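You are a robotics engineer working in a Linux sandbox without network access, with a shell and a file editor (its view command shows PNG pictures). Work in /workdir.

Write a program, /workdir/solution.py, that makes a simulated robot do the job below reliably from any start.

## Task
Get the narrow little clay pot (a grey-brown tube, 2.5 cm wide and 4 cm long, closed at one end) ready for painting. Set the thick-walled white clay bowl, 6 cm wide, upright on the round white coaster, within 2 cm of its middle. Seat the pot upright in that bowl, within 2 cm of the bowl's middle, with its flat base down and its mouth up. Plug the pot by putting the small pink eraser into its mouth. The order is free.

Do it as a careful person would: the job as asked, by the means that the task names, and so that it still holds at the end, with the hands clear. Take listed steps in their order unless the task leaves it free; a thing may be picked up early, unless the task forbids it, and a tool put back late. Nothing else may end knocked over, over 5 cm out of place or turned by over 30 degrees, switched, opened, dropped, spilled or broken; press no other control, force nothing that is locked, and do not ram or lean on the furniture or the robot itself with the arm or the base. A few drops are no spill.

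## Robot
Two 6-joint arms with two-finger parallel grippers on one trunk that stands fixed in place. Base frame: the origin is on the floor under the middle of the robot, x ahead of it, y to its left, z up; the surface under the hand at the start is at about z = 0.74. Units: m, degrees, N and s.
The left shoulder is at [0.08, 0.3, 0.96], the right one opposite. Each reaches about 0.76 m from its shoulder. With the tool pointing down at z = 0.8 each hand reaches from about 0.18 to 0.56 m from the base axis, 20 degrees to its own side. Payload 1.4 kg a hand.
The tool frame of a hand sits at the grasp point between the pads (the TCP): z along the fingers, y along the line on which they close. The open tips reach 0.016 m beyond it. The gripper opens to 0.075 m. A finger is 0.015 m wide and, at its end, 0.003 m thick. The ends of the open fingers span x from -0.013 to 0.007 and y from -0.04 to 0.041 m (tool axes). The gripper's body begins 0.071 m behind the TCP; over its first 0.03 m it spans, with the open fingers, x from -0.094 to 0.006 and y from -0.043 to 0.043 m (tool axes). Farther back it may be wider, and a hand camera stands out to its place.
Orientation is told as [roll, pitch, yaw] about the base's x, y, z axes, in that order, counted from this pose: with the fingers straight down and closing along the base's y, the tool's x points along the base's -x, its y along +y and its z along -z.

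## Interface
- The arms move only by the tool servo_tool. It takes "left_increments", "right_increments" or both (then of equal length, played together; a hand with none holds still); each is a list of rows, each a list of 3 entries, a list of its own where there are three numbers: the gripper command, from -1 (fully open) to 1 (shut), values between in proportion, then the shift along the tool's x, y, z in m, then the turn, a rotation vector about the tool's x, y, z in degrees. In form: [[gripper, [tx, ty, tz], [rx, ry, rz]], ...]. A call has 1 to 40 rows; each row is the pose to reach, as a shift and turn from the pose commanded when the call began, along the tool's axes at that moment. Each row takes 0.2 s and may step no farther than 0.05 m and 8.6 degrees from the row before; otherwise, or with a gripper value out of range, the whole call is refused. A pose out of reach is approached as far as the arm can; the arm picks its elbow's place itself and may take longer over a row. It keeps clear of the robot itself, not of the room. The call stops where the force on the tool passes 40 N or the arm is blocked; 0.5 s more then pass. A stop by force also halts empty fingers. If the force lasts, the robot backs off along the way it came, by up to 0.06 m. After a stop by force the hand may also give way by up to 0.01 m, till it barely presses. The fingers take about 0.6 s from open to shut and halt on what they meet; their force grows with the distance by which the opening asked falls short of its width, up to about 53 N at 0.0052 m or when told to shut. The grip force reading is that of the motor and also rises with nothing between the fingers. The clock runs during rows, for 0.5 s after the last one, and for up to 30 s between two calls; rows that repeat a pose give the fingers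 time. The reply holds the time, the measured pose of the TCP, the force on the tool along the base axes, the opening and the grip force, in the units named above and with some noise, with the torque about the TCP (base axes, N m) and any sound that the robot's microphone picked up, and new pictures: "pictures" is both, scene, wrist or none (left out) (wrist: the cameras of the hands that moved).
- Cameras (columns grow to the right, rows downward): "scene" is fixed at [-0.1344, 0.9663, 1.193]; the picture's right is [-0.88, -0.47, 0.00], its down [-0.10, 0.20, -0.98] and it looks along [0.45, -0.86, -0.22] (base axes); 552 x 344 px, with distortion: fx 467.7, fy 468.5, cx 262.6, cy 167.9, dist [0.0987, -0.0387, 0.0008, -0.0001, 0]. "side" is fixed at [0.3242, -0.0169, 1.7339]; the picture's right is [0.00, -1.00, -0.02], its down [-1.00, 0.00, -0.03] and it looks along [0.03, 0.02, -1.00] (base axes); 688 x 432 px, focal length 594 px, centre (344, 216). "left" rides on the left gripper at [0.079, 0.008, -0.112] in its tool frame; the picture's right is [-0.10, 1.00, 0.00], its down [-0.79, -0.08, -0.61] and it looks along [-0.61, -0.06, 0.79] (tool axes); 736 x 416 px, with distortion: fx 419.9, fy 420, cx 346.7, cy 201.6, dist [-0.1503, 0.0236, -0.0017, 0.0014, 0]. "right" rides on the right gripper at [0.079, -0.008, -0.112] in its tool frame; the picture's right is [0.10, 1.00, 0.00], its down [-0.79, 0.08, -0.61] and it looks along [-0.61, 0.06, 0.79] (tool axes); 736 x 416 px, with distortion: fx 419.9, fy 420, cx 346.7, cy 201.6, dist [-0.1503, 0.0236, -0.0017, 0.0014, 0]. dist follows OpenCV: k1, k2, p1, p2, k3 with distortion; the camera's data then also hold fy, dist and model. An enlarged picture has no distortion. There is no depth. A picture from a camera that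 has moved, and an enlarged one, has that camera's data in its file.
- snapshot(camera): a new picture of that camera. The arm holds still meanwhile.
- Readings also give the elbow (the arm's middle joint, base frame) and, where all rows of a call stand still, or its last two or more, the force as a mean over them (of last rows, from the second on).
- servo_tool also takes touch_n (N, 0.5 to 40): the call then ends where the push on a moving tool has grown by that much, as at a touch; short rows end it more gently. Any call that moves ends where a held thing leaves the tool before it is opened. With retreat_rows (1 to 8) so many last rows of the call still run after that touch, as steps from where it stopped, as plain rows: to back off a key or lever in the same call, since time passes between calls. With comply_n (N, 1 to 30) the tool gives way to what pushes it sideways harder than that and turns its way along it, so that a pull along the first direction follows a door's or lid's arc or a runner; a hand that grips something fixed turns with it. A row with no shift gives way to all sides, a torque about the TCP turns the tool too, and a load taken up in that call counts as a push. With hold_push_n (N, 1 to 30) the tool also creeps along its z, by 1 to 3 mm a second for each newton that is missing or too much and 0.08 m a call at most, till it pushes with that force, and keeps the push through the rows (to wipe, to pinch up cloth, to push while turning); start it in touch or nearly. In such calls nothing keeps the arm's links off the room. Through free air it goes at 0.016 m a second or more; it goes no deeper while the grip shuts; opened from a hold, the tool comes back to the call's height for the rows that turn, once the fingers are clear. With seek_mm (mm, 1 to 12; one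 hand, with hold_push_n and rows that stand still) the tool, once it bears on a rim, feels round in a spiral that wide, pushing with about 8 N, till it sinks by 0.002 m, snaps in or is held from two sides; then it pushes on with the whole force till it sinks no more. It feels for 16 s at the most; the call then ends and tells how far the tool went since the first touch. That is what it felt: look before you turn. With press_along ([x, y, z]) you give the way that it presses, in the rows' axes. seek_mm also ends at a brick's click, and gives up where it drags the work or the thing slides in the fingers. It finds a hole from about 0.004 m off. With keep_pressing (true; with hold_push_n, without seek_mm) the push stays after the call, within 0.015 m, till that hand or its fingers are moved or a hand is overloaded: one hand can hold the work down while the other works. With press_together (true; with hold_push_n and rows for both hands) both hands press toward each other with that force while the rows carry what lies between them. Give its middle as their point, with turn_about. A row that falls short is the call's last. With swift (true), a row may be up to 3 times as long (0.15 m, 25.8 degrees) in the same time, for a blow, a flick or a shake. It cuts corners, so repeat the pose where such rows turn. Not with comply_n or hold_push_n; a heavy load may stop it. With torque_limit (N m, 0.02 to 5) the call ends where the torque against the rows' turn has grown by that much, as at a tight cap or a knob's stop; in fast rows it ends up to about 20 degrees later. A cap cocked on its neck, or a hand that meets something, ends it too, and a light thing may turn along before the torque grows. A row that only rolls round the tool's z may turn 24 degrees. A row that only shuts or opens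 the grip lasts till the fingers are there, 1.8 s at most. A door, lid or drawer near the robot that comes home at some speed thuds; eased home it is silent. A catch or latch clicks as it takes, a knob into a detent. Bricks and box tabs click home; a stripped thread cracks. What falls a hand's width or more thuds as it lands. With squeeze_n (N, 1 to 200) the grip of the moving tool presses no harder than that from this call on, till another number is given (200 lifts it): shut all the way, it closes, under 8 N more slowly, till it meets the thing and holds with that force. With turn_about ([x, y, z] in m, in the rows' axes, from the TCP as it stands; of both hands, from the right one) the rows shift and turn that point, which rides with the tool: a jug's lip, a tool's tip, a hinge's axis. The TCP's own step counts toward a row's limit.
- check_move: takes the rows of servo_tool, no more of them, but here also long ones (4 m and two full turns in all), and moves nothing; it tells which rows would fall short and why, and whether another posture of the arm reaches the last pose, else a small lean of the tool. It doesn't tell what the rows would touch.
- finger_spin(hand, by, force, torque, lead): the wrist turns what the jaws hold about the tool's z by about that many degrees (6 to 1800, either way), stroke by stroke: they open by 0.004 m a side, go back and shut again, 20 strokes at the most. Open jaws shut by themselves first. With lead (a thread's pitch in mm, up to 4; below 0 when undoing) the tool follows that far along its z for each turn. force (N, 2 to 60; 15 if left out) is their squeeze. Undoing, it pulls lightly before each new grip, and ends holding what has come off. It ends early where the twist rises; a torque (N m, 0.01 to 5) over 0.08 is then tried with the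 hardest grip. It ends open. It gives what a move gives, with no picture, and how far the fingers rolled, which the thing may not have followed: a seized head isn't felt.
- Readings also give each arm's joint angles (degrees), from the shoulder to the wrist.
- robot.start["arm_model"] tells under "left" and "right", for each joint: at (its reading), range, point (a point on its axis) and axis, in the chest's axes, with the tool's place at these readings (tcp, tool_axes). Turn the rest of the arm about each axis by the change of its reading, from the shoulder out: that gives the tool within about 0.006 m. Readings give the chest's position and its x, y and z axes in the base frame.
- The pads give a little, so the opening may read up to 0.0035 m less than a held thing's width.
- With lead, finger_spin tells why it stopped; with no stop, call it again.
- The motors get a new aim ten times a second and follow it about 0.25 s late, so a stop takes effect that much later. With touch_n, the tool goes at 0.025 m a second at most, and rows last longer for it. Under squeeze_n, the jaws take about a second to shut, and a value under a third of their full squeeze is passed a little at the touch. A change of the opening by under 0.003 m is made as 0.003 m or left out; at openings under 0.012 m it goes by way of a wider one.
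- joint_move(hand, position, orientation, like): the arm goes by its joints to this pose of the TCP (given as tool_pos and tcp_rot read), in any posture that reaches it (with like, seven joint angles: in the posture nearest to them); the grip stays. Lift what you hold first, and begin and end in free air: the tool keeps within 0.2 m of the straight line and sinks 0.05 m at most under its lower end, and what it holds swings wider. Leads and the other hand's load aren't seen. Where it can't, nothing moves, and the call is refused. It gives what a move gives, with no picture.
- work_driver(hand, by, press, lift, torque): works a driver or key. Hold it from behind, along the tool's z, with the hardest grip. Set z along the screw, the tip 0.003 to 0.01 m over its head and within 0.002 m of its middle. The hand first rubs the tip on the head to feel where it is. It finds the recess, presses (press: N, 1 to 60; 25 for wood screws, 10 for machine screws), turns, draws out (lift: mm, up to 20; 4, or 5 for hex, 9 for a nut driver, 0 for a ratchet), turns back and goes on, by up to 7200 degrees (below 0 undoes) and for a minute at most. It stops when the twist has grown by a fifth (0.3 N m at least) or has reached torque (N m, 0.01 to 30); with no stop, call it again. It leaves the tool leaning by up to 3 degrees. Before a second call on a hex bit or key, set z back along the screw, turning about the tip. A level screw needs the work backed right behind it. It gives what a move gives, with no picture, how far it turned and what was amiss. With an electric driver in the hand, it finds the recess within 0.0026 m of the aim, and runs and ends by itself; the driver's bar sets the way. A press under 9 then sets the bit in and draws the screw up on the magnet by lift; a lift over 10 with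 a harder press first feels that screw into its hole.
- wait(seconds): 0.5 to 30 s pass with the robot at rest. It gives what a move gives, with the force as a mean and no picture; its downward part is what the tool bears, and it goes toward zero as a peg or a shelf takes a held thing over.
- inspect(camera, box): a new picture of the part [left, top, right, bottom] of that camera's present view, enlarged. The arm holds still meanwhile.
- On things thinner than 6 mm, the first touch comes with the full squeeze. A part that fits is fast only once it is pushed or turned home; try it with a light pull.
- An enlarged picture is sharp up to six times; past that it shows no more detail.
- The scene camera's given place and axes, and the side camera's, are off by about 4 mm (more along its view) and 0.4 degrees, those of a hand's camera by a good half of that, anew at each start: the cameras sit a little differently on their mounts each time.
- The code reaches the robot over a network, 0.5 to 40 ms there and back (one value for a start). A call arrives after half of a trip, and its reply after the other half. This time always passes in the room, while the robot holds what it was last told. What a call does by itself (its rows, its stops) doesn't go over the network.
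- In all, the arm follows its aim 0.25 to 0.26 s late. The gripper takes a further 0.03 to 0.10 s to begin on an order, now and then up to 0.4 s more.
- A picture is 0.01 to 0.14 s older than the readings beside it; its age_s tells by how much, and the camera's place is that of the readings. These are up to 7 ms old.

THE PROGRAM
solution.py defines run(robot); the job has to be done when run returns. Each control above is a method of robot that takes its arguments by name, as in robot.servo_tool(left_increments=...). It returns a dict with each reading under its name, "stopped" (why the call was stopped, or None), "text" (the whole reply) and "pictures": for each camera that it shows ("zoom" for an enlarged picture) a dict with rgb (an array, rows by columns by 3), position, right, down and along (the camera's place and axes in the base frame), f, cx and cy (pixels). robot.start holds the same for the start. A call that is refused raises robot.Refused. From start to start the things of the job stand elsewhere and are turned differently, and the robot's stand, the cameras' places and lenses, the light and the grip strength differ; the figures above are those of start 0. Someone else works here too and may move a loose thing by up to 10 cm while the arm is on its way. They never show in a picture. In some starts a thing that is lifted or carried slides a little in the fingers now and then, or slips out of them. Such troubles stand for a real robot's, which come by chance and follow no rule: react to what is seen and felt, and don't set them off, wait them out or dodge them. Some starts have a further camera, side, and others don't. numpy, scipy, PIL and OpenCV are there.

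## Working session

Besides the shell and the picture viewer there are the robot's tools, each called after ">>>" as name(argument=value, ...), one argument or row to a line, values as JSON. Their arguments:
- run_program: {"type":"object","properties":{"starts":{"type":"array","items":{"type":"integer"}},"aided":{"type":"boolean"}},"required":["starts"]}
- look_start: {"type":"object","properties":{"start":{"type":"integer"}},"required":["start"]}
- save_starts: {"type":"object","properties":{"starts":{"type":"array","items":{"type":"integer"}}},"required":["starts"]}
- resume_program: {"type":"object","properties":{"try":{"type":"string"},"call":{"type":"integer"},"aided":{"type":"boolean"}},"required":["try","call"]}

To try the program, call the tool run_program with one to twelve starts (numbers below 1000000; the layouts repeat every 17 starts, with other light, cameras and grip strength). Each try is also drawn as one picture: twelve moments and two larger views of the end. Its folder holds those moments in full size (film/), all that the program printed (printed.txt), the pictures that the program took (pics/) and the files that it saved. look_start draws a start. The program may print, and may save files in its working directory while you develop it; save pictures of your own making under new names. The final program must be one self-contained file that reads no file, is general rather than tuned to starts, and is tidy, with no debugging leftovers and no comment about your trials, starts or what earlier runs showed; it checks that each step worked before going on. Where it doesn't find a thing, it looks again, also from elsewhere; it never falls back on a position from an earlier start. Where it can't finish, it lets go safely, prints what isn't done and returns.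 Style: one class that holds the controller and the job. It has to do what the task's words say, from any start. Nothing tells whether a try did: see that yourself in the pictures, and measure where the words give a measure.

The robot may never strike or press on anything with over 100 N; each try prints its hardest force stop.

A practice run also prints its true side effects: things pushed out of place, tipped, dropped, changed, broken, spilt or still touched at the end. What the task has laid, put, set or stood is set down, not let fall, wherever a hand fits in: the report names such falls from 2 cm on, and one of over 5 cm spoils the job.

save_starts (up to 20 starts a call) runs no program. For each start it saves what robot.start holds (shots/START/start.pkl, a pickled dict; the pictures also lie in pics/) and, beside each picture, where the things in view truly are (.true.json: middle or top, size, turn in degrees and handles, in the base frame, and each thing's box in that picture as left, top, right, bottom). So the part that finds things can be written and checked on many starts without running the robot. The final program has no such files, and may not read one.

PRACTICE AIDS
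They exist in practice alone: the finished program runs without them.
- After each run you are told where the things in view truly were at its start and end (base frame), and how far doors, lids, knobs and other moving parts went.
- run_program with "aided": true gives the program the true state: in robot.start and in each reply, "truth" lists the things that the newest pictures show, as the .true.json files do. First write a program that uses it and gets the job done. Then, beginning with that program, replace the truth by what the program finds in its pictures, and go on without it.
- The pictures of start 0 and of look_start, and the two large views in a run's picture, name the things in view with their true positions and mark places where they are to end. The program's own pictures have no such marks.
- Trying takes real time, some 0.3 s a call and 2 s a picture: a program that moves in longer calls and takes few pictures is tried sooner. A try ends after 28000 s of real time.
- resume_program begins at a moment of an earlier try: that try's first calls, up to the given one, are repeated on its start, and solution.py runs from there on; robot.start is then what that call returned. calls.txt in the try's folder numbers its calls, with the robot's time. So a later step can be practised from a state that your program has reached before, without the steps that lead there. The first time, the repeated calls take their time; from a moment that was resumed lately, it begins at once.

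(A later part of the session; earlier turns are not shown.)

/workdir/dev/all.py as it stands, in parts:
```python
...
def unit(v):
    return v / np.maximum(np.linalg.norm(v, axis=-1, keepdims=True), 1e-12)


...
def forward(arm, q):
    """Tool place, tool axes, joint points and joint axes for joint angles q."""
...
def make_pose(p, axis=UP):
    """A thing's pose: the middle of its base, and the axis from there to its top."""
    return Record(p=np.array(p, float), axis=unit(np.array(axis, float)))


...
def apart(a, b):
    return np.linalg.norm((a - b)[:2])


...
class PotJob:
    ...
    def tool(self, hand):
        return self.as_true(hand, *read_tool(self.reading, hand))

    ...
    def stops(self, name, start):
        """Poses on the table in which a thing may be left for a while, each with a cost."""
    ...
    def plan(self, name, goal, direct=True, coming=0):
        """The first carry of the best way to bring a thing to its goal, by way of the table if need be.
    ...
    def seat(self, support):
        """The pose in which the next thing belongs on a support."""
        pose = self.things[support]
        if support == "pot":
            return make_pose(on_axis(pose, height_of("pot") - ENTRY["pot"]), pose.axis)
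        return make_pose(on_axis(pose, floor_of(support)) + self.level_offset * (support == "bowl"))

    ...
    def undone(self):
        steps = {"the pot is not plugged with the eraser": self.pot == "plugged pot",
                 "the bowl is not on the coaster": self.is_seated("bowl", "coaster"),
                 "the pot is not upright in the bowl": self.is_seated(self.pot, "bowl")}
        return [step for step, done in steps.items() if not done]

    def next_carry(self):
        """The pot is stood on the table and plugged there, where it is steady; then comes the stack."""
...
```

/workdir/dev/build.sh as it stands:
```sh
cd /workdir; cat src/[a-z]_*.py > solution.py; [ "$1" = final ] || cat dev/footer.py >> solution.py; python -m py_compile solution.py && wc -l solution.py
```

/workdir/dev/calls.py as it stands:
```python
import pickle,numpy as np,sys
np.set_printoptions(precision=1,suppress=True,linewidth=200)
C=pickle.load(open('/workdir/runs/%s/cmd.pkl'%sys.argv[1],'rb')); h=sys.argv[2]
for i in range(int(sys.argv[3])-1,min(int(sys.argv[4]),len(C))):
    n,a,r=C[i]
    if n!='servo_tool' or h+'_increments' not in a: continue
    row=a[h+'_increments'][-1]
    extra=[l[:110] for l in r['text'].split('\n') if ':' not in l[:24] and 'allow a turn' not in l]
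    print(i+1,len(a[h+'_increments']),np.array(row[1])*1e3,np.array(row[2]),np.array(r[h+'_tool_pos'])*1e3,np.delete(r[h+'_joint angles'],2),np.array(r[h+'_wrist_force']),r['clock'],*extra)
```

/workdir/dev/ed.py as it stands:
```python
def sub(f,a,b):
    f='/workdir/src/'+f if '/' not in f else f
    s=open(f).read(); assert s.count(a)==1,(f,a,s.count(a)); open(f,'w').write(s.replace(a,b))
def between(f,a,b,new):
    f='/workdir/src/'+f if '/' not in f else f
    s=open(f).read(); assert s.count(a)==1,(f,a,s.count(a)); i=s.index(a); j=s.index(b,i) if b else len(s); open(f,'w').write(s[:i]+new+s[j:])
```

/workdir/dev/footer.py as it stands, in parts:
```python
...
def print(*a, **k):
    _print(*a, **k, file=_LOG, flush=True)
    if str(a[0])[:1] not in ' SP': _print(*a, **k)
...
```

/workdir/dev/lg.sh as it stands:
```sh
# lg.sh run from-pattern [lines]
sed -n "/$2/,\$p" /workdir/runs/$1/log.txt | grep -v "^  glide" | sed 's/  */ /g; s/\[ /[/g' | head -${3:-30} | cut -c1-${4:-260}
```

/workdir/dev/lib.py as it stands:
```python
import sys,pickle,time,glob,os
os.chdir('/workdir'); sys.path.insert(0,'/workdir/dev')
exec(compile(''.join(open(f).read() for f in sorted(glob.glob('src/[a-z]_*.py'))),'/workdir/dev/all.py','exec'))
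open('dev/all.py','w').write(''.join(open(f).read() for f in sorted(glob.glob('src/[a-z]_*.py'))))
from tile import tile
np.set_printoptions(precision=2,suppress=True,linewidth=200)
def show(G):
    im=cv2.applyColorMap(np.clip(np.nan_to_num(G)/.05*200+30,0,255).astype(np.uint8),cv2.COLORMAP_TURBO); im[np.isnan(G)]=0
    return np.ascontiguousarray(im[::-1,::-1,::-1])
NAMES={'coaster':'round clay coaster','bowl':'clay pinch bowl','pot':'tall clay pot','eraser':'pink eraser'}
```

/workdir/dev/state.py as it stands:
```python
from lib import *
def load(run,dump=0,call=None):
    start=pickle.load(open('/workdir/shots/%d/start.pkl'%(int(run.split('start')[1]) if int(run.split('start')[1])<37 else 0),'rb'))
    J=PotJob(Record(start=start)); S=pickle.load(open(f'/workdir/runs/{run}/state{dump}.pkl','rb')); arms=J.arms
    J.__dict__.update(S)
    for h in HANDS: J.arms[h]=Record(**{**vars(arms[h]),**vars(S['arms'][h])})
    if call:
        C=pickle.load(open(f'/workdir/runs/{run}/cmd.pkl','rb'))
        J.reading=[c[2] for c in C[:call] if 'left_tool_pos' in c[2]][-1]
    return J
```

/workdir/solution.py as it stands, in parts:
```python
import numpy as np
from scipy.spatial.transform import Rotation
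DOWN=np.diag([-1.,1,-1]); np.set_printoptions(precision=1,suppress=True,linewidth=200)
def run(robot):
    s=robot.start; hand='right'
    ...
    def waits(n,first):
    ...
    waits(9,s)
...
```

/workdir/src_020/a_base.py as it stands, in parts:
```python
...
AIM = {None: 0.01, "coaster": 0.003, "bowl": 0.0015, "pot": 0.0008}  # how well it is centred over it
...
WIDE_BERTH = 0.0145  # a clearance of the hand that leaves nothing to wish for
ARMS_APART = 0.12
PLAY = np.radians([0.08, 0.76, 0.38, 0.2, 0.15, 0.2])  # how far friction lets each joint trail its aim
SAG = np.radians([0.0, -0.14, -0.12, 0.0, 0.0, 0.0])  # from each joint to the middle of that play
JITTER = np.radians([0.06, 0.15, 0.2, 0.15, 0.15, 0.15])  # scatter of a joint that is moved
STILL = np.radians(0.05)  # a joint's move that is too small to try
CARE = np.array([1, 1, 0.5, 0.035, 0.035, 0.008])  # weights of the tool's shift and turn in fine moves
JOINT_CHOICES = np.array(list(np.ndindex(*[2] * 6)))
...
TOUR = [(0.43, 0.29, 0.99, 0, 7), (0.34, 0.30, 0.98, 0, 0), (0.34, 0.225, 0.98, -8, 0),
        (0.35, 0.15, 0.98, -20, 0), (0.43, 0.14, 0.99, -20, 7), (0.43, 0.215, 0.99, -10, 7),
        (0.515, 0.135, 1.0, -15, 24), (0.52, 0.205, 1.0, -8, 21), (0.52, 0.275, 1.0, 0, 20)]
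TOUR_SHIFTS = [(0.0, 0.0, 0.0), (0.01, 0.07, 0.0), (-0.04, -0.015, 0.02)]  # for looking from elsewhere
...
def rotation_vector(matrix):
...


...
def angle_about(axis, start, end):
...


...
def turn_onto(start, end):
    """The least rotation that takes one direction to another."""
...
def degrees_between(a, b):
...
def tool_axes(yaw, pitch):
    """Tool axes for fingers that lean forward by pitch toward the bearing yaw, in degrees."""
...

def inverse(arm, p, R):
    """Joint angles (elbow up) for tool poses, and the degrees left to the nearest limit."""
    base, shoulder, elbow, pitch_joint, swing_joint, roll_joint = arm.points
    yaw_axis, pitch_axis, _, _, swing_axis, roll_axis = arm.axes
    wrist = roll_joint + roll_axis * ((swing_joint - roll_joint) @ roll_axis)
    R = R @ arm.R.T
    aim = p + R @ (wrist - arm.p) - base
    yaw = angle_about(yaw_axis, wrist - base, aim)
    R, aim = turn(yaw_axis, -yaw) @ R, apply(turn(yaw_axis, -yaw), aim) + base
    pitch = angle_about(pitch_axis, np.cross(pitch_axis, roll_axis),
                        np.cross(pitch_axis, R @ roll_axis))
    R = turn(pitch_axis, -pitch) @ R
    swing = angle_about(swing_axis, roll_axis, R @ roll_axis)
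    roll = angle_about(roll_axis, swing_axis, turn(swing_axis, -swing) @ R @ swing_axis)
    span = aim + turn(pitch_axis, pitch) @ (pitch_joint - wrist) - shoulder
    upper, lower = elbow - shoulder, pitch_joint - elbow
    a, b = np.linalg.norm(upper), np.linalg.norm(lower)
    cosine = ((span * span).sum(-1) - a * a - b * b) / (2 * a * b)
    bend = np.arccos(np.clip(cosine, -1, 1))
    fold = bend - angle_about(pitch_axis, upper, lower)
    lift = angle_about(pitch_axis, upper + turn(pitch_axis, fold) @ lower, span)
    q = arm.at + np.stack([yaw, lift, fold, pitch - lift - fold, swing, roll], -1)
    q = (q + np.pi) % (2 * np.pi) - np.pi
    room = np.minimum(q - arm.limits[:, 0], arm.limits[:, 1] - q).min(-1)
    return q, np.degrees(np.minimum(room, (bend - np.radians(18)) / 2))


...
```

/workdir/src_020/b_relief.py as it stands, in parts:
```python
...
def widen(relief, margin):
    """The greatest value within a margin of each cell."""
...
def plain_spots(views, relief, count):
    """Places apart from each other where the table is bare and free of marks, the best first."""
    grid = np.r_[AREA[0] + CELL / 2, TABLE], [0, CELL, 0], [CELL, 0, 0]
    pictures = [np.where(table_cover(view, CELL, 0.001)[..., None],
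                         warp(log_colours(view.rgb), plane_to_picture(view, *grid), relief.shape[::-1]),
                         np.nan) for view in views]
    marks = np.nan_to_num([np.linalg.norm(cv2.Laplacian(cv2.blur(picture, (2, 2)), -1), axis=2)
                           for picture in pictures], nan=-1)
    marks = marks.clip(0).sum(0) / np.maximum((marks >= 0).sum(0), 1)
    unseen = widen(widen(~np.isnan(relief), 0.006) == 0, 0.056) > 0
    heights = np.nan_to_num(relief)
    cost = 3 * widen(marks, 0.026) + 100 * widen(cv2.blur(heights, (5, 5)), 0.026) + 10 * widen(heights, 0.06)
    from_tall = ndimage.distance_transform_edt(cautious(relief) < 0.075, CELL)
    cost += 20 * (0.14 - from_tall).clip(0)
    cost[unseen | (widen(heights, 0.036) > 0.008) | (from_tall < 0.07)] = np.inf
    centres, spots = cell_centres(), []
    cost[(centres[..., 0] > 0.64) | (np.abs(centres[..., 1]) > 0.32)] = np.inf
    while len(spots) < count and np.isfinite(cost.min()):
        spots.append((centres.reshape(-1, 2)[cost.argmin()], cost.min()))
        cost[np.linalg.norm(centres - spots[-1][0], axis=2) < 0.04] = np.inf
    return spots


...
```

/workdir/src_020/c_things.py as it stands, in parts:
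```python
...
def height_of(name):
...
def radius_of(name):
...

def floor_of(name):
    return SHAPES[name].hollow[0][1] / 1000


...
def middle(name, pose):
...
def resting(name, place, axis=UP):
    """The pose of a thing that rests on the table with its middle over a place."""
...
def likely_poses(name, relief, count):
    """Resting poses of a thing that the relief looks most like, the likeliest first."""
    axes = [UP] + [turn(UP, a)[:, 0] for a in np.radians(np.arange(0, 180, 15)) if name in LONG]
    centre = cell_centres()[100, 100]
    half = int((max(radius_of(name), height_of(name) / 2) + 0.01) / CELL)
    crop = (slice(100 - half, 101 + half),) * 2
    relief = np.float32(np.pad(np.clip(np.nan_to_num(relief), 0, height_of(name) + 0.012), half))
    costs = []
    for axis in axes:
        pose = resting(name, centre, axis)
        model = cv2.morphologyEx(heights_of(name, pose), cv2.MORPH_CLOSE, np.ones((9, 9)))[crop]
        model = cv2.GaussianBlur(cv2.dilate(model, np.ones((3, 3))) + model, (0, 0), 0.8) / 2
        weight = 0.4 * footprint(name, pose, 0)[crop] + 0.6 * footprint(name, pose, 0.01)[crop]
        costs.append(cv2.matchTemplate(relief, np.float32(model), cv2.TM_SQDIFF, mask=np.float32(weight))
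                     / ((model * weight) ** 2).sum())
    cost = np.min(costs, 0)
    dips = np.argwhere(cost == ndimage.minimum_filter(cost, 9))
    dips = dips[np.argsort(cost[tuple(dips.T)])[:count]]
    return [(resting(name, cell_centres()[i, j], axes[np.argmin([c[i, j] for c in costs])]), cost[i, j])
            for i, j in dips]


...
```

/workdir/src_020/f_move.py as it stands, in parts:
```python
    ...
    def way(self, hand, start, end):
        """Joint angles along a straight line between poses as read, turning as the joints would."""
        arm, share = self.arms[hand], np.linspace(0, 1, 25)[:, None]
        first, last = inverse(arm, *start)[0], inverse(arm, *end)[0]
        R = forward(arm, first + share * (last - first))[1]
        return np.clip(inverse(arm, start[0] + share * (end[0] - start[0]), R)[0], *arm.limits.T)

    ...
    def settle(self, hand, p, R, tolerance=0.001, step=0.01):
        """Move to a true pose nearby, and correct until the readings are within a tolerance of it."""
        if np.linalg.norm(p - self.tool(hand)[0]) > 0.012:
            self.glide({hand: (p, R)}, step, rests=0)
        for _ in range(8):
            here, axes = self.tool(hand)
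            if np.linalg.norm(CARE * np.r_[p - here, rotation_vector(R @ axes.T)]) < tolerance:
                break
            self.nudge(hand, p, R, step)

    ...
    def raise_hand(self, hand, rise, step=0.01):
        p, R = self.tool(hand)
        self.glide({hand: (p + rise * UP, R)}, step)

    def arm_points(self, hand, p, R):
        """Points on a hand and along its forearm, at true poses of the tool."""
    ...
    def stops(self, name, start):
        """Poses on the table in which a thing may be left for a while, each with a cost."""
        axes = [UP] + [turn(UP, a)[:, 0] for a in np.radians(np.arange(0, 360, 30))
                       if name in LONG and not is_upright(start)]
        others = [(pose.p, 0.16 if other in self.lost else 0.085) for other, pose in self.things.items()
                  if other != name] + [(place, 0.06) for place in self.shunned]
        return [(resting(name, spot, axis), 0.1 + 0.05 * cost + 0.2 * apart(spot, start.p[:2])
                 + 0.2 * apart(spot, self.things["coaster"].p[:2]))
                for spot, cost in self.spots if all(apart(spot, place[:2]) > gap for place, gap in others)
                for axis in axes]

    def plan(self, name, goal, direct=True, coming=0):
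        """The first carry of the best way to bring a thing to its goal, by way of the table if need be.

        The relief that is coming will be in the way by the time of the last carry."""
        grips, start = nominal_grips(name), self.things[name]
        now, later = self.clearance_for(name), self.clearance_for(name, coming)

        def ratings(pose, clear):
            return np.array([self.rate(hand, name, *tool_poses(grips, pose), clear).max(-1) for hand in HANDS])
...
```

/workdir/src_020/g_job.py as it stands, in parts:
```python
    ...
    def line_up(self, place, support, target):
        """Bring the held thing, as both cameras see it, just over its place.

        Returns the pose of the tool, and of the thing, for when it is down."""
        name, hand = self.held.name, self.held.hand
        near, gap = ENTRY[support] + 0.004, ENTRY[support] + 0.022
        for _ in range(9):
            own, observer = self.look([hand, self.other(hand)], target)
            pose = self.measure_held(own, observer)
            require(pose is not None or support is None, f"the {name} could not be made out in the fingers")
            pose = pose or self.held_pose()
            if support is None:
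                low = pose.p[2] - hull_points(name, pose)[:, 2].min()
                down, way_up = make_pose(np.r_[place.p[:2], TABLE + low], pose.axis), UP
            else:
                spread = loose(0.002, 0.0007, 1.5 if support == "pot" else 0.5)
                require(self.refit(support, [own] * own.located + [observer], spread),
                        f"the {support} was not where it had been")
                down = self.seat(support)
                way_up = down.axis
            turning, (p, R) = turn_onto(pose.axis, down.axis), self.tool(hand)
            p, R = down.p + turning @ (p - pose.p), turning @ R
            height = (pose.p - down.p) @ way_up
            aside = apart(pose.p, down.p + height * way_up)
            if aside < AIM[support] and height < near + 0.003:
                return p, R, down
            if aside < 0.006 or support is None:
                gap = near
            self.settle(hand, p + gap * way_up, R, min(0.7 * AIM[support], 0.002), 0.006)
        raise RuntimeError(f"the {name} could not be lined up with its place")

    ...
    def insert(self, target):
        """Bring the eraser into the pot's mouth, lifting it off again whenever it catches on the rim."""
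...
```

>>> resume_program(
  try="020_start0",
  call=168,
  aided=true,
)

```text
start 0: the program ran to its end; ended at 338 s after 89 calls; force stops 0; side effects: pink cap is still touched; picture: runs/021_start0/film.png
truly, at the start (base frame, m): clay pinch bowl middle [0.467, 0.112, 0.751], turned -90.0 degrees; round clay coaster middle [0.495, -0.015, 0.744], turned -90.0 degrees; tall clay pot middle [0.458, -0.097, 0.753], turned -170.0 degrees; pink eraser middle [0.535, 0.14, 0.753], turned -91.0 degrees; sanding sponge middle [0.443, 0.273, 0.753]; terracotta clay pack middle [0.46, -0.2, 0.755], turned -90.0 degrees; front end flap middle [0.568, -0.341, 0.892], turned to 22.0 degrees (shut -90.0, open 22.0); yellow slip cup middle [0.535, -0.221, 0.756], turned -90.0 degrees; emery cloth middle [0.541, 0.35, 0.743], its own corners [[0.491, 0.376, 0.755], [0.447, 0.304, 0.744], [0.658, 0.337, 0.745], [0.624, 0.384, 0.74]], 100% lying open; round sponge middle [0.483, -0.451, 0.754]; paper towel middle [0.506, 0.146, 0.74], its own corners [[0.433, 0.225, 0.74], [0.441, 0.042, 0.74], [0.596, 0.054, 0.74], [0.56, 0.266, 0.74]], 100% lying open; clay pack middle [0.628, -0.334, 0.774], turned -85.0 degrees; pink sponge middle [0.6, 0.435, 0.756]; clay stopper middle [0.461, 0.073, 0.748], turned -90.0 degrees; paper towel middle [0.512, 0.086, 0.741], its own corners [[0.429, 0.22, 0.74], [0.452, -0.088, 0.74], [0.631, -0.007, 0.74], [0.592, 0.231, 0.741]], 100% lying open; near side flap middle [0.689, -0.226, 0.871], turned to 78.0 degrees (shut -90.0, open 78.0)
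truly, at the end (base frame, m): clay pinch bowl middle [0.467, 0.112, 0.751], turned -91.0 degrees; round clay coaster middle [0.495, -0.015, 0.744], turned -90.0 degrees; tall clay pot middle [0.582, -0.052, 0.761], turned 171.0 degrees; pink eraser middle [0.587, -0.034, 0.82], turned -153.0 degrees; steel pottery rib middle [0.575, -0.039, 0.741], turned -90.0 degrees; clay coil middle [0.558, -0.01, 0.745], turned -132.0 degrees; toothpick middle [0.565, 0.05, 0.744], turned 172.0 degrees; clay crumb middle [0.667, -0.088, 0.742], turned -90.0 degrees; clay crumb middle [0.666, -0.097, 0.743], turned -50.0 degrees; small clay dish middle [0.51, 0.047, 0.747], turned -90.0 degrees; paper towel middle [0.512, 0.086, 0.741], its own corners [[0.43, 0.22, 0.74], [0.452, -0.088, 0.742], [0.631, -0.007, 0.74], [0.593, 0.23, 0.741]], 100% lying open; glass jar middle [0.75, 0.0, 0.788], turned -90.0 degrees; clay stopper middle [0.461, 0.073, 0.748], turned -90.0 degrees; clay ball middle [0.72, -0.12, 0.744], turned -90.0 degrees; paper towel middle [0.507, 0.145, 0.74], its own corners [[0.435, 0.225, 0.74], [0.44, 0.042, 0.74], [0.595, 0.052, 0.74], [0.562, 0.264, 0.74]], 100% lying open; clay ball middle [0.72, -0.14, 0.744], turned -90.0 degrees
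truly, parts that move: front end flap turns from -90 (shut) to 22 (open) degrees: 22 at the start, 22 to 22 on the way, 22 at the end; near side flap turns from -90 (shut) to 78 (open) degrees: 78 at the start, 78 to 78 on the way, 78 at the end; far side flap turns from -90 (shut) to 26 (open) degrees: 26 at the start, 26 to 26 on the way, 26 at the end
 dt 1.03 y [ 0.  -2.  -0.2 -1.5 -2.  -1.6 -0.4 -0.4 -2.  -2. ]
         x [ 0.   0.8 -0.1  0.6  0.8  0.7 -0.1 -0.1  0.8  0.9]
go (0, 0, 15) 3 0
 dt 1.03 y [-2.  -1.9 -1.9 -0.6 -2.5 -1.4 -1.  -0.6 -0.9 -2. ]
         x [ 0.  -0.3 -0.3 -1.   0.  -0.7 -0.9 -1.1 -1.  -0.3]
go (0, 3, 0) 1 0
 dt 1.03 y [0.2 0.8 0.9 0.9 1.1 1.1 1.1 1.2 1.4 1.4]
         x [-1.3  0.7  0.8  0.8  0.8  0.8  0.8  0.8  1.2  1. ]
go (0, -3, 0) 1 0
 dt 1.04 y [-0.1 -2.  -0.3 -1.7 -0.5 -1.6 -1.  -2.3 -0.5 -2.4]
         x [-0.5 -1.  -1.6 -1.  -1.7 -1.  -1.2 -0.7 -1.5 -0.6]
go (0, 3, 0) 3 0
 dt 1.03 y [ 0.6  1.   1.2  1.4  1.3  0.8  0.6  1.  -0.1  1.5]
         x [-0.2  0.4  0.4  0.4  0.3  0.7  0.8  0.6  1.1  0.7]
go (0, -3, 0) 3 0
 dt 1.03 y [ 0.1 -0.3  0.   0.4 -1.5  0.4  0.4 -1.4 -0.1 -1.2]
         x [-0.1  0.2  0.  -0.2  0.9  0.2  0.1  0.8  0.2  0.8]
go (0, 3, 0) 6 0
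 dt 1.03 y [0.4 1.4 1.1 1.5 1.5 0.6 0.4 1.5 1.2 0.1]
         x [0.8 0.5 0.7 0.5 0.5 1.  1.2 0.6 0.8 1.3]
go (0, -3, 0) 2 0
 dt 1.03 y [-0.7 -1.5 -1.8 -1.3 -1.4 -0.8 -0.9 -0.5 -0.8 -1.5]
         x [-0.3 -0.7  0.1 -0.2  0.  -0.2 -0.1 -0.5 -0.3  0.1]
go (0, 20, 0) 3 0
 dt 1.04 y [18.6 18.5 19.4 19.4 19.2 19.4 19.2 18.5 19.4 19.4]
         x [2.4 2.2 3.2 3.2 3.3 3.2 3.4 3.5 3.  3.1]
```

```bash
cd /workdir && python - <<'E'
import sys; sys.path.insert(0,'dev')
from ed import *
sub('a_base.py','def inverse(arm, p, R):\n    """Joint angles (elbow up) for tool poses, and the degrees left to the nearest limit."""',
 'def inverse(arm, p, R, least_bend=0.0):\n    """Joint angles (elbow up) for tool poses, and the degrees left to the nearest limit."""')
sub('a_base.py','    fold = bend - angle_about(pitch_axis, upper, lower)','    fold = np.maximum(bend, least_bend) - angle_about(pitch_axis, upper, lower)')
sub('a_base.py','np.minimum(room, (bend - np.radians(18)) / 2))','np.minimum(room, 0.7 * (bend - LEAST_BEND)))')
sub('a_base.py','ARMS_APART = 0.12\n','ARMS_APART = 0.12\nLEAST_BEND = np.radians(32)  # of the elbow; a straighter arm reads its friction as a large force\n')
sub('a_base.py','JITTER = np.radians([0.06, 0.15, 0.2, 0.15, 0.15, 0.15])','JITTER = np.radians([0.06, 0.15, 0.2, 0.15, 0.3, 0.15])')
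sub('a_base.py','0.035, 0.035, 0.008])','0.035, 0.035, 0.02])')
sub('f_move.py','inverse(arm, start[0] + share * (end[0] - start[0]), R)[0]','inverse(arm, start[0] + share * (end[0] - start[0]), R, LEAST_BEND)[0]')
sub('f_move.py','''        for _ in range(8):
            here, axes = self.tool(hand)
            if np.linalg.norm(CARE * np.r_[p - here, rotation_vector(R @ axes.T)]) < tolerance:''','''        for leeway in np.linspace(1, 2, 6):
            here, axes = self.tool(hand)
            if np.linalg.norm(CARE * np.r_[p - here, rotation_vector(R @ axes.T)]) < leeway * tolerance:''')
sub('g_job.py','''        for _ in range(9):
            own, observer''','''        for leeway in np.linspace(0.7, 2.7, 9).clip(1):
            own, observer''')
sub('g_job.py','''            turning, (p, R) = turn_onto(pose.axis, down.axis), self.tool(hand)
''','''            p, R = self.tool(hand)
            askew = degrees_between(pose.axis, down.axis) > (1 if gap > near else 2.5)
            turning = turn_onto(pose.axis, down.axis) if askew else np.eye(3)
''')
sub('g_job.py','if aside < AIM[support] and height','if aside < leeway * AIM[support] and height')
E
sh dev/lg.sh 020_start5 "SURVEY" 40 220; python - <<'E'
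import sys; sys.path.insert(0,'/workdir/dev')
from state import *
J=load('020_start5')
for s in TOUR_SHIFTS:
    print([np.degrees(inverse(J.arms['left'],np.add(t[:3],s),tool_axes(*t[3:]))[0][2]).round() for t in TOUR],[inverse(J.arms['left'],np.add(t[:3],s),tool_axes(*t[3:]))[1].round() for t in TOUR])
E
```

```text
SURVEY {'bowl': array([566.4, 125.3, 749.8]), 'coaster': array([591.7, -73.6, 743.4]), 'pot': array([570.5, -122.4, 759.8]), 'eraser': array([612.8, 187.2, 751.7])} seats {'left': array([-1.3, -1. , 0.2]), 'right': array
PLAN pot right lean 50 z [0.59, -0.5, -0.64] -> (array([549., -319., 760.]), array([0., 0., 1.])) v -0.02 t 24
 fingers r 40.6 -> 41.0 force 0.1 
 look r [0.9 -1.4 -2.2] 0.3 {'bowl': ([0.554, 0.132, 0.751], 0), 'coaster': ([0.58, -0.068, 0.744], 0), 'pot': ([0.559, -0.116, 0.76], 0), 'eraser': ([0.599, 0.194, 0.753], 0)}
 fit#0 pot share 0.82 n 120 moved [-1.1 0.5 -0.1] turned 0.1 tilt 0.1 base [569.4 -121.9 -0.1]
 settle r by [-1.5 1. -24.5] miss [-0.1 -1. 0.7] 0.4 calls 1
 look r [0.1 0.1 -0.2] 0.2 
 fit#1 pot share 0.81 n 121 moved [1.1 -0.8 -0.4] turned 0.2 tilt 0.2 base [570.5 -122.8 -0.4]
 settle r by [1. 0.1 -18.7] miss [0.8 0.3 0.9] 0.5 calls 2
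 look r [0.1 -0. 0.1] 0.1 
 fit#2 pot share 0.88 n 119 moved [0.4 -0.3 -0.4] turned 0.1 tilt 0.1 base [570.9 -123. -0.4]
 fingers r 0.0 -> 25.2 force 16.6 
 PICKED
 look r [-0. 0.2 -0.1] 0.0 {'pot': ([0.56, -0.116, 0.778], 1)}
 fit#3 pot share 0.90 n 101 moved [1.2 -0.6 -0.2] turned 0.6 tilt 1.0 base [571.8 -123.2 17. ]
 dest None [549. -319. 740.] score 1.05 z [0.77, 0.0, -0.63] free 23.6
 outlook (array([421.1, -81.5, 890.2]), array([0.3, -0.6, -0.8]))
 look r [-1.3 0.6 1.2] 0.3 l [0.1 1.5 0.7] 0.6 {'pot': ([0.535, -0.311, 0.78], 0)}
 fit#4 pot share 0.75 n 175 moved [-0.7 -0.1 0.7] turned 1.3 tilt 0.9 base [545. -317.9 20.4]
 settle r by [4. -1.1 -16.2] miss [-0.7 -0.4 -1.2] 0.1 calls 2
 look r [-0.1 0.2 -0.2] 0.0 l [-0.1 -0.6 0.3] 0.0 {'pot': ([0.538, -0.312, 0.763], 0)}
 fit#6 pot share 0.77 n 176 moved [-0.2 -0.1 -0. ] turned 0.1 tilt 0.9 base [547.9 -319.3 2.7]
 sink -0.5 [-0.7 -0.4 -0.5]
 fingers r 40.6 -> 41.0 force 0.1 
 look l [-0. -0.5 0.4] 0.0 r [-0.1 -0.1 -0.1] 0.1 {'pot': ([0.538, -0.313, 0.76], 0)}
 fit#8 pot share 0.78 n 264 moved [-1.2 -0.5 -0.1] turned 0.9 tilt 0.9 base [548.1 -319.6 -0.1]
 PUT
Trouble: no way was found to take the eraser
 find bowl True | 0.63-0.04 n773 [566 125 749] t1 | 0.31-0.16 n758 [549 264 756] t0 | 0.35-0.23 n667 [603 -459 757] t0
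 find coaster True | 0.56-0.03 n888 [591 -73 743] t0 | 0.25-0.20 n755 [576 130 743] t1 | 0.24-0.20 n713 [563 120 743] t1
 find pot True | 0.73-0.05 n932 [548 -319 759] t0 | 0.52-0.20 n1010 [548 -319 759] t179 | 0.33-0.17 n609 [574 116 751] t91
 plug top None
 find eraser True | 0.96-0.10 n392 [612 187 751] t0 | 0.42-0.21 n345 [821 462 747] t90 | 0.46-0.26 n473 [810 434 747] t90
SURVEY {'bowl': array([566.4, 125.3, 749.8]), 'coaster': array([591.5, -73.7, 743.3]), 'pot': array([548.1, -319.5, 760. ]), 'eraser': array([612.9, 187.3, 751.7])} seats {'left': array([-1.5, -1.2, 0.3]), 'right': array
PLAN eraser left lean 40 z [0.63, -0.11, -0.76] -> (array([549. , 31. , 752.1]), array([0., 0., 1.])) v 0.68 t 133
 fingers l 32.0 -> 31.7 force 0.0 
 look l [-1.8 -1.3 -0.8] 0.4 
 fit#10 eraser share 0.97 n 74 moved [-0.3 0.2 -0.1] turned 0.0 tilt 0.0 base [612.6 187.5 -0.1]
 settle l by [2.3 1.3 -27.1] miss [-1.2 0.4 0.2] 0.4 calls 1
 look l [1.1 -1.3 1. ] 0.5 
[np.float64(70.0), np.float64(92.0), np.float64(90.0), np.float64(78.0), np.float64(55.0), np.float64(66.0), np.float64(49.0), np.float64(49.0), np.float64(51.0)] [np.float64(10.0), np.float64(11.0), np.float64(11.0), np.float64(8.0), np.float64(5.0), np.float64(9.0), np.float64(2.0), np.float64(2.0), np.float64(4.0)]
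[np.float64(64.0), np.float64(87.0), np.float64(89.0), np.float64(83.0), np.float64(61.0), np.float64(66.0), np.float64(54.0), np.float64(48.0), np.float64(44.0)] [np.float64(9.0), np.float64(10.0), np.float64(11.0), np.float64(10.0), np.float64(8.0), np.float64(9.0), np.float64(6.0), np.float64(2.0), np.float64(-1.0)]
[np.float64(78.0), np.float64(97.0), np.float64(94.0), np.float64(82.0), np.float64(62.0), np.float64(73.0), np.float64(58.0), np.float64(59.0), np.float64(63.0)] [np.float64(9.0), np.float64(8.0), np.float64(8.0), np.float64(6.0), np.float64(5.0), np.float64(8.0), np.float64(8.0), np.float64(9.0), np.float64(12.0)]
```

```bash
cd /workdir && python - <<'E'
import sys; sys.path.insert(0,'/workdir/dev')
from state import *
J=load('020_start5'); arm=J.arms['left']
print(np.degrees(arm.limits).T, np.degrees(arm.at))
for t in TOUR:
    q,room=inverse(arm,np.array(t[:3]),tool_axes(*t[3:])); P=forward(arm,q)[2]
    print(np.degrees(q).round(),room.round(1),degrees_between(unit(P[2]-P[1]),unit(P[3]-P[2])).round(1))
print(arm.points, arm.p)
E
```

```text
[[-148.  -88.    2.  -88.    2. -118.]
 [ 173.  118.  175.   88.  178.  118.]] [-0.22 26.18 91.98 62.65 90.28 -0.34]
[ 1. 26. 70. 78. 90.  1.] 10.5 55.9
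[-0. 11. 92. 77. 90. -0.] 11.4 78.4
[14. 13. 90. 77. 90.  6.] 10.9 75.7
[26. 22. 78. 80. 90.  6.] 8.3 64.6
[23. 35. 55. 83. 90.  3.] 5.4 41.5
[13. 28. 66. 79. 90.  3.] 9.3 52.2
[20. 39. 49. 69. 92.  5.] 2.1 35.0
[12. 38. 49. 72. 91.  4.] 2.1 35.1
[ 3. 37. 51. 72. 91.  3.] 3.9 37.6
[[0.06 0.3  0.92]
 [0.08 0.3  0.96]
 [0.2  0.3  1.2 ]
 [0.44 0.3  1.13]
 [0.48 0.3  1.06]
 [0.44 0.3  1.02]] [0.39 0.3  0.89]
```

```bash
cd /workdir && python - <<'E'
import sys; sys.path.insert(0,'/workdir/dev')
from state import *
X=[]
for run in sorted(glob.glob('runs/019*')+glob.glob('runs/020*')):
  C=pickle.load(open(f'{run}/cmd.pkl','rb'))
  for n,a,r in C:
    if n=='servo_tool':
      for h in HANDS:
        if h+'_increments' in a: X.append((r[h+'_joint angles'][3],np.linalg.norm(r[h+'_wrist_force']),bool(r['stopped'])))
X=np.array(X)
for lo in range(14,70,3):
    m=(X[:,0]>=lo)&(X[:,0]<lo+3)
    if m.any(): print(lo,m.sum(),X[m,1].mean().round(1),X[m,1].max().round(1),X[m,2].sum())
E
sh dev/lg.sh 020_start3 "SURVEY" 24 200; python dev/calls.py 020_start3 right 30 62 | cut -c1-210
```

```text
14 2 1.9 3.0 0.0
23 1 10.7 10.7 0.0
29 12 8.7 30.1 8.0
32 10 12.3 32.7 4.0
35 6 7.2 11.7 0.0
38 40 6.5 12.7 0.0
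41 33 4.9 16.4 0.0
44 61 5.7 13.4 0.0
47 130 5.7 15.2 0.0
50 118 5.4 14.0 0.0
53 119 5.2 14.2 0.0
56 95 5.7 13.2 0.0
59 147 5.4 14.2 0.0
62 57 4.5 11.3 0.0
65 173 4.4 12.0 0.0
68 186 4.3 12.2 0.0
SURVEY {'bowl': array([482.8, 135.7, 750. ]), 'coaster': array([498.2, -77.2, 744. ]), 'pot': (array([537.5, -121.8, 752.4]), array([0.6, 0.8, 0. ])), 'eraser': array([603.7, 83.8, 752. ])} seats {'le
PLAN pot right lean 115 z [0.26, 0.37, -0.89] -> (array([599. , -61. , 752.4]), array([0.9, -0.5, 0. ])) v -0.17 t 25
 fingers r 40.6 -> 40.7 force 0.0 
 look r [5.2 -4.7 -0.1] 0.9 {'bowl': ([0.488, 0.14, 0.751], 1), 'coaster': ([0.508, -0.071, 0.744], 0), 'pot': ([0.547, -0.115, 0.752], 88), 'eraser': ([0.609, 0.091, 0.753], 0)}
 fit#0 pot share 0.72 n 98 moved [-0.3 -0.1 0.4] turned 1.4 tilt 88.9 base [525.5 -138.1 12.4]
 settle r by [-7.6 6.2 -0.4] miss [0.4 -3.2 -0.3] 0.4 calls 1
 look r [0. 0.1 -0.6] 0.0 
 fit#1 pot share 0.71 n 98 moved [0. 0. 0.4] turned 1.1 tilt 88.9 base [525.6 -138.1 12.5]
 settle r by [-0.4 3.2 -26.1] miss [-0.1 -2. 0.8] 0.2 calls 1
 look r [-0. -0.2 0.3] 0.0 
 fit#2 pot share 0.68 n 84 moved [-0. 0. 0.4] turned 1.3 tilt 88.8 base [525.4 -138. 12.4]
 settle r by [0.1 2.2 -19.1] miss [-0.2 -0.1 0.9] 0.8 calls 5
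 look r [0.3 0.1 0.2] 0.0 
 fit#3 pot share 0.74 n 72 moved [0.7 1.2 0.2] turned 0.7 tilt 90.0 base [525.9 -136.7 12.6]
 fingers r 0.0 -> 24.6 force 16.4 
 PICKED
 look r [-0.1 0.3 -0.2] 0.0 {'pot': ([0.549, -0.113, 0.775], 87)}
 fit#4 pot share 0.79 n 141 moved [-2.2 -1.6 0.7] turned 1.6 tilt 87.5 base [527. -138. 35.3]
 dest None [581.7 -51. 752.4] score 0.50 z [0.44, -0.07, -0.9] free 22.7
 outlook (array([516.9, 174.2, 913.5]), array([0.2, -0.6, -0.8]))
 look r [0.3 -5. -1.7] 0.4 l [1.1 3. -0.6] 0.6 {'pot': ([0.601, -0.064, 0.755], 91)}
 fit#5 pot share 0.72 n 260 moved [0.1 -0.9 -0.5] turned 0.7 tilt 91.3 base [575.2 -61.5 15.2]
 settle r by [6.5 10.5 2.4] miss [-1. -0.9 0.8] 0.9 calls 6
 look r [-3.7 -1. 0.2] 0.1 l [-0.6 0.7 -0. ] 0.1 {'pot': ([0.6, -0.055, 0.759], 91)}
33 1 [-0.7 -0.2 -4.2] [ 0.2 -0.6 -0.1] [ 517.7 -275.8  999.9] [ 3.2 35.8 52.6 71.7 91.3  2.7] [-9.3 -0.2 -5. ] 57.5
34 3 [0. 0. 0.] [0 0 0] [ 517.9 -276.  1000.2] [ 3.2 35.9 52.5 71.7 91.3  2.7] [-1.  -0.1 -1.1] 58.9
35 12 [ 26.3 176.2 184.5] [-19.8 -13.8 -52.9] [ 557.6 -103.2  821. ] [ 20.   46.5  79.1  24.4  76.7 -33.8] [-2.9 -1.5  0.5] 61.9
38 3 [ -6.9   6.  -10. ] [0.1 0.1 1.2] [ 550.3 -100.   819.5] [ 20.6  46.4  79.1  25.8  76.6 -32.9] [ 3.   0.3 -1.2] 65.6
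41 5 [24.6  7.2 33.6] [-1.2  1.1 -0.5] [549.9 -98.6 794.2] [ 20.7  48.9  80.7  21.7  76.4 -33.1] [ 1.4 -0.9  2.2] 69.8
44 3 [ 9.2  2.3 15.8] [0.4 0.1 0.8] [550.6 -97.6 775.7] [ 20.7  51.   81.5  18.6  76.6 -32.5] [ 0.1 -0.5  2.1] 73.5
45 2 [-7.4 -3.3 -6. ] [-0.  -1.  -0.3] [550.2 -97.6 776.5] [ 20.6  50.9  81.5  18.8  76.  -32.6] [-4.6 -1.2  0.6] 74.4
46 2 [5.8 1.7 5. ] [-1.2  0.3 -1.8] [551.  -96.9 775.6] [ 20.5  51.   81.5  18.6  75.2 -34.7] [-4.1 -1.2  1.4] 75.4
47 2 [-4.9 -1.9 -4.5] [1.8 0.2 1.7] [550.7 -97.4 776.6] [ 20.8  51.   81.3  19.   76.7 -32.6] [ 0.5 -1.  -0.4] 76.3
48 1 [5.  1.8 4.5] [-1.1  0.4 -0.7] [549.7 -96.4 775.8] [ 20.9  51.   81.3  19.   76.4 -33.2] [-4.4 -2.6  1.6] 77.0
51 1 [-5.1 -2.3 -5.4] [ 0.6 -0.4  0.1] [550.3 -97.5 777.1] [ 20.7  50.9  81.2  19.2  76.4 -33.2] [ 0.3 -0.6 -0.9] 80.3
52 3 [0. 0. 0.] [0 0 0] [550.1 -97.4 776.8] [ 20.7  51.   81.2  19.2  76.4 -33.2] [0.1 0.1 1. ] 82.4
53 5 [-16.9  -5.5 -24. ] [ 0.6 -0.8 -0.2] [552.1 -96.8 800.5] [ 20.7  48.2  80.8  21.4  76.2 -33.2] [ 3.9  1.1 -1.3] 84.0
56 3 [-18.7  -4.8 -26.3] [ 0.5 -1.1 -0.2] [551.8 -96.  827.1] [ 20.8  45.9  78.4  26.3  76.2 -33.2] [-0.3 -0.7 -2.4] 87.9
57 17 [-56.8 -15.4  53.4] [29.1 -3.1 80. ] [613.3 -44.  827. ] [ 25.8  67.5  38.1  45.8 105.3  52.7] [5.3 1.4 0.7] 91.8
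58 4 [17.3 -9.8 27.7] [ 0.3  0.2 -0.1] [607.7 -45.9 782.4] [ 25.8  69.2  44.2  39.3 105.3  53. ] [ 9.7  4.6 -1.6] 93.2
```

```bash
cd /workdir && sed -i 's/LEAST_BEND = np.radians(32)/LEAST_BEND = np.radians(24)/' src/a_base.py && python - <<'E'
import cv2,numpy as np
a=[cv2.imread('runs/020_start5/relief%d.png'%k) for k in (0,1)]
cv2.imwrite('/tmp/r.png',cv2.resize(np.vstack(a),None,fx=2,fy=2,interpolation=cv2.INTER_NEAREST))
E
```

```text
(no output)
```

View /tmp/r.png

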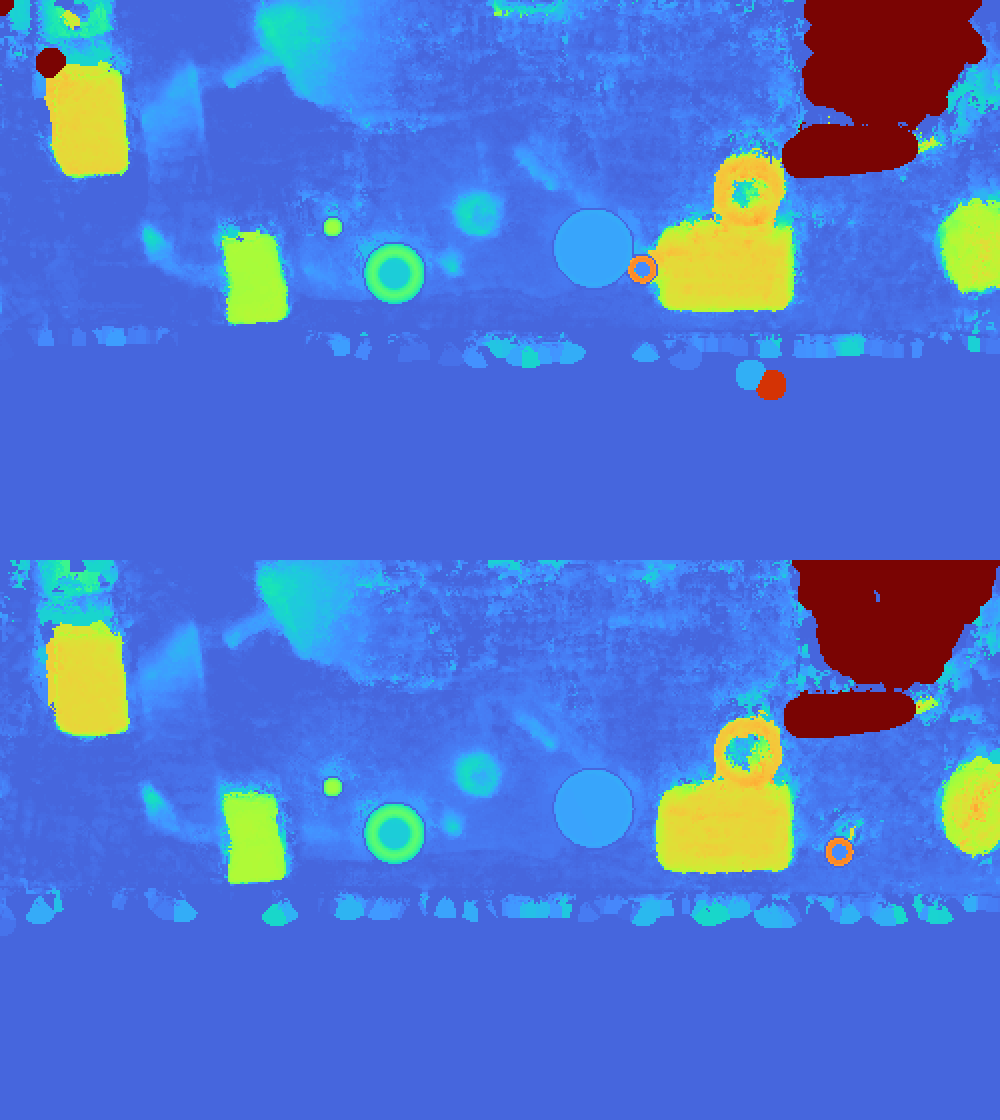

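```bash
cd /workdir && python - <<'E'
import sys; sys.path.insert(0,'/workdir/dev')
from state import *
for d in (0,1):
    J=load('020_start5',d)
    print([(np.int32(s*1e3).tolist(),round(float(c),1)) for s,c in J.spots])
    J.things['pot']=make_pose([.548,-.3196,.74])
    print([np.int32(s.p*1e3).tolist() for s,c in J.stops('eraser',J.things['eraser'])])
    try: print(vars(J.plan('eraser',J.seat('pot'))))
    except Exception as e: print(e)
E
```

```text
[([557, 1], 0.2), ([629, -10], 0.3), ([639, 107], 0.3), ([639, 147], 0.4), ([569, 195], 0.6), ([639, -84], 0.7), ([589, -24], 0.8), ([551, -38], 0.8), ([549, -318], 0.8), ([607, -60], 1.1), ([589, -314], 1.7)]
[]
no way was found to take the eraser
[([559, -8], 0.2), ([549, 31], 0.2), ([639, 145], 0.3), ([639, 101], 0.3), ([631, -10], 0.4), ([639, 229], 0.4), ([569, 195], 0.6), ([639, -54], 0.7), ([639, -122], 0.9), ([607, -312], 1.1)]
[[549, 31, 740], [639, 229, 740]]
{'name': 'eraser', 'hand': 'left', 'grip': namespace(p=array([0.01, 0.  , 0.03]), axis=array([-0.64,  0.  , -0.77])), 'value': np.float64(0.692183644215092), 'R': array([[-0.75,  0.17,  0.63],
       [ 0.13,  0.98, -0.11],
       [-0.64, -0.  , -0.76]]), 'stop': namespace(p=array([0.55, 0.03, 0.74]), axis=array([0., 0., 1.]))}
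```

```bash
cd /workdir && python - <<'E'
import sys; sys.path.insert(0,'dev')
from ed import *
between('f_move.py','        others = [(pose.p, 0.16 if other','    def plan(','''        taken = [(middle(other, pose), extent(other) + 0.1 * (other in self.lost))
                 for other, pose in self.things.items() if other != name] + [(p, 0.03) for p in self.shunned]
        stops = []
        for spot, cost in self.spots:
            gap = min(apart(spot, place[:2]) - size for place, size in taken) - extent(name)
            cost = (0.1 + 0.05 * cost + 8 * max(0.035 - gap, 0) * (name != "eraser")
                    + 0.2 * apart(spot, start.p[:2]) + 0.2 * apart(spot, self.things["coaster"].p[:2]))
            stops += [(resting(name, spot, axis), cost) for axis in axes if gap > 0.012]
        return stops

''')
sub('c_things.py','def floor_of(name):','def extent(name):\n    return max(radius_of(name), height_of(name) / 2)\n\n\ndef floor_of(name):')
sub('c_things.py','half = int((max(radius_of(name), height_of(name) / 2) + 0.01) / CELL)','half = int((extent(name) + 0.01) / CELL)')
sub('b_relief.py','''    cost += 20 * (0.14 - from_tall).clip(0)
    cost[unseen | (widen(heights, 0.036) > 0.008)''','''    cost += 20 * (0.14 - from_tall).clip(0) + 2 * (widen(heights, 0.036) > 0.008)
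    cost[unseen | (widen(heights, 0.026) > 0.008)''')
E
cat > dev/tp2.py <<'E'
import sys; sys.path.insert(0,'/workdir/dev')
from state import *
for run in sys.argv[1:]:
    J=load(run); J.lost=set(); print(run,len(J.spots),{k:np.int32(middle(k,v)*1e3).tolist() for k,v in J.things.items()})
    for k in range(9):
        if not J.undone(): break
        t0=time.process_time()
        try: pl=J.next_carry()
        except RuntimeError as e: print('   ',e); break
        lean=np.degrees(np.arctan2(-pl.grip.axis[0],-pl.grip.axis[2]))
        print('  ',pl.name,pl.hand,'lean %.0f'%lean,pl.R[:,2],'->','seat' if pl.stop is None else (np.int32(middle(pl.name,pl.stop)*1e3),pl.stop.axis),'v %.2f t %.1f'%(pl.value,time.process_time()-t0))
        J.things[pl.name]=pl.stop or J.seat(SUPPORTS[pl.name])
        if pl.stop is None and pl.name=='eraser':
            del J.things['eraser']; J.pot='plugged pot'; J.things[J.pot]=J.things.pop('pot')
E
python dev/tp2.py 020_start5 020_start3 020_start11
```

```text
020_start5 11 {'bowl': [566, 125, 749], 'coaster': [591, -73, 743], 'pot': [570, -122, 759], 'eraser': [612, 187, 751]}
   pot left lean 50 [ 0.59 -0.5  -0.64] -> (array([557,   1, 760], dtype=int32), array([0., 0., 1.])) v 0.00 t 1.3
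   eraser left lean 40 [ 0.61 -0.22 -0.77] -> seat v 0.67 t 1.2
   bowl left lean 40 [ 0.42  0.49 -0.76] -> (array([569, 195, 749], dtype=int32), array([0., 0., 1.])) v 0.44 t 0.5
   bowl left lean 45 [ 0.35  0.61 -0.71] -> seat v 0.68 t 0.5
   plugged pot right lean 35 [ 0.5   0.29 -0.82] -> seat v 1.15 t 0.4
020_start3 20 {'bowl': [482, 135, 749], 'coaster': [498, -77, 743], 'pot': [537, -121, 752], 'eraser': [603, 83, 752]}
   pot right lean 105 [ 0.16  0.23 -0.96] -> (array([485,   0, 752], dtype=int32), array([0.5 , 0.87, 0.  ])) v 0.05 t 13.9
   pot left lean -45 [-0.25 -0.67 -0.7 ] -> (array([629, 285, 760], dtype=int32), array([0., 0., 1.])) v 0.49 t 13.4
   eraser left lean 40 [ 0.61  0.22 -0.76] -> seat v 0.74 t 2.1
   bowl left lean 10 [-0.03 -0.16 -0.99] -> (array([539, 209, 749], dtype=int32), array([0., 0., 1.])) v 0.85 t 0.9
   bowl left lean 30 [ 0.38 -0.32 -0.87] -> seat v 1.13 t 0.2
   plugged pot left lean 35 [ 0.57  0.   -0.82] -> seat v 1.15 t 0.4
020_start11 17 {'bowl': [679, 260, 749], 'coaster': [552, -15, 743], 'pot': [569, -75, 760], 'eraser': [674, 127, 751]}
   pot left lean 50 [ 0.26 -0.72 -0.64] -> (array([545,  81, 760], dtype=int32), array([0., 0., 1.])) v 0.11 t 2.0
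   eraser left lean 50 [ 0.73 -0.26 -0.64] -> seat v 0.53 t 1.7
   bowl left lean 45 [ 0.61  0.36 -0.71] -> seat v 0.58 t 0.8
   plugged pot left lean 35 [ 0.54 -0.2  -0.82] -> seat v 1.14 t 0.4
```

```bash
cd /workdir && sh dev/build.sh && nproc
```

```text
2013 solution.py
2
```

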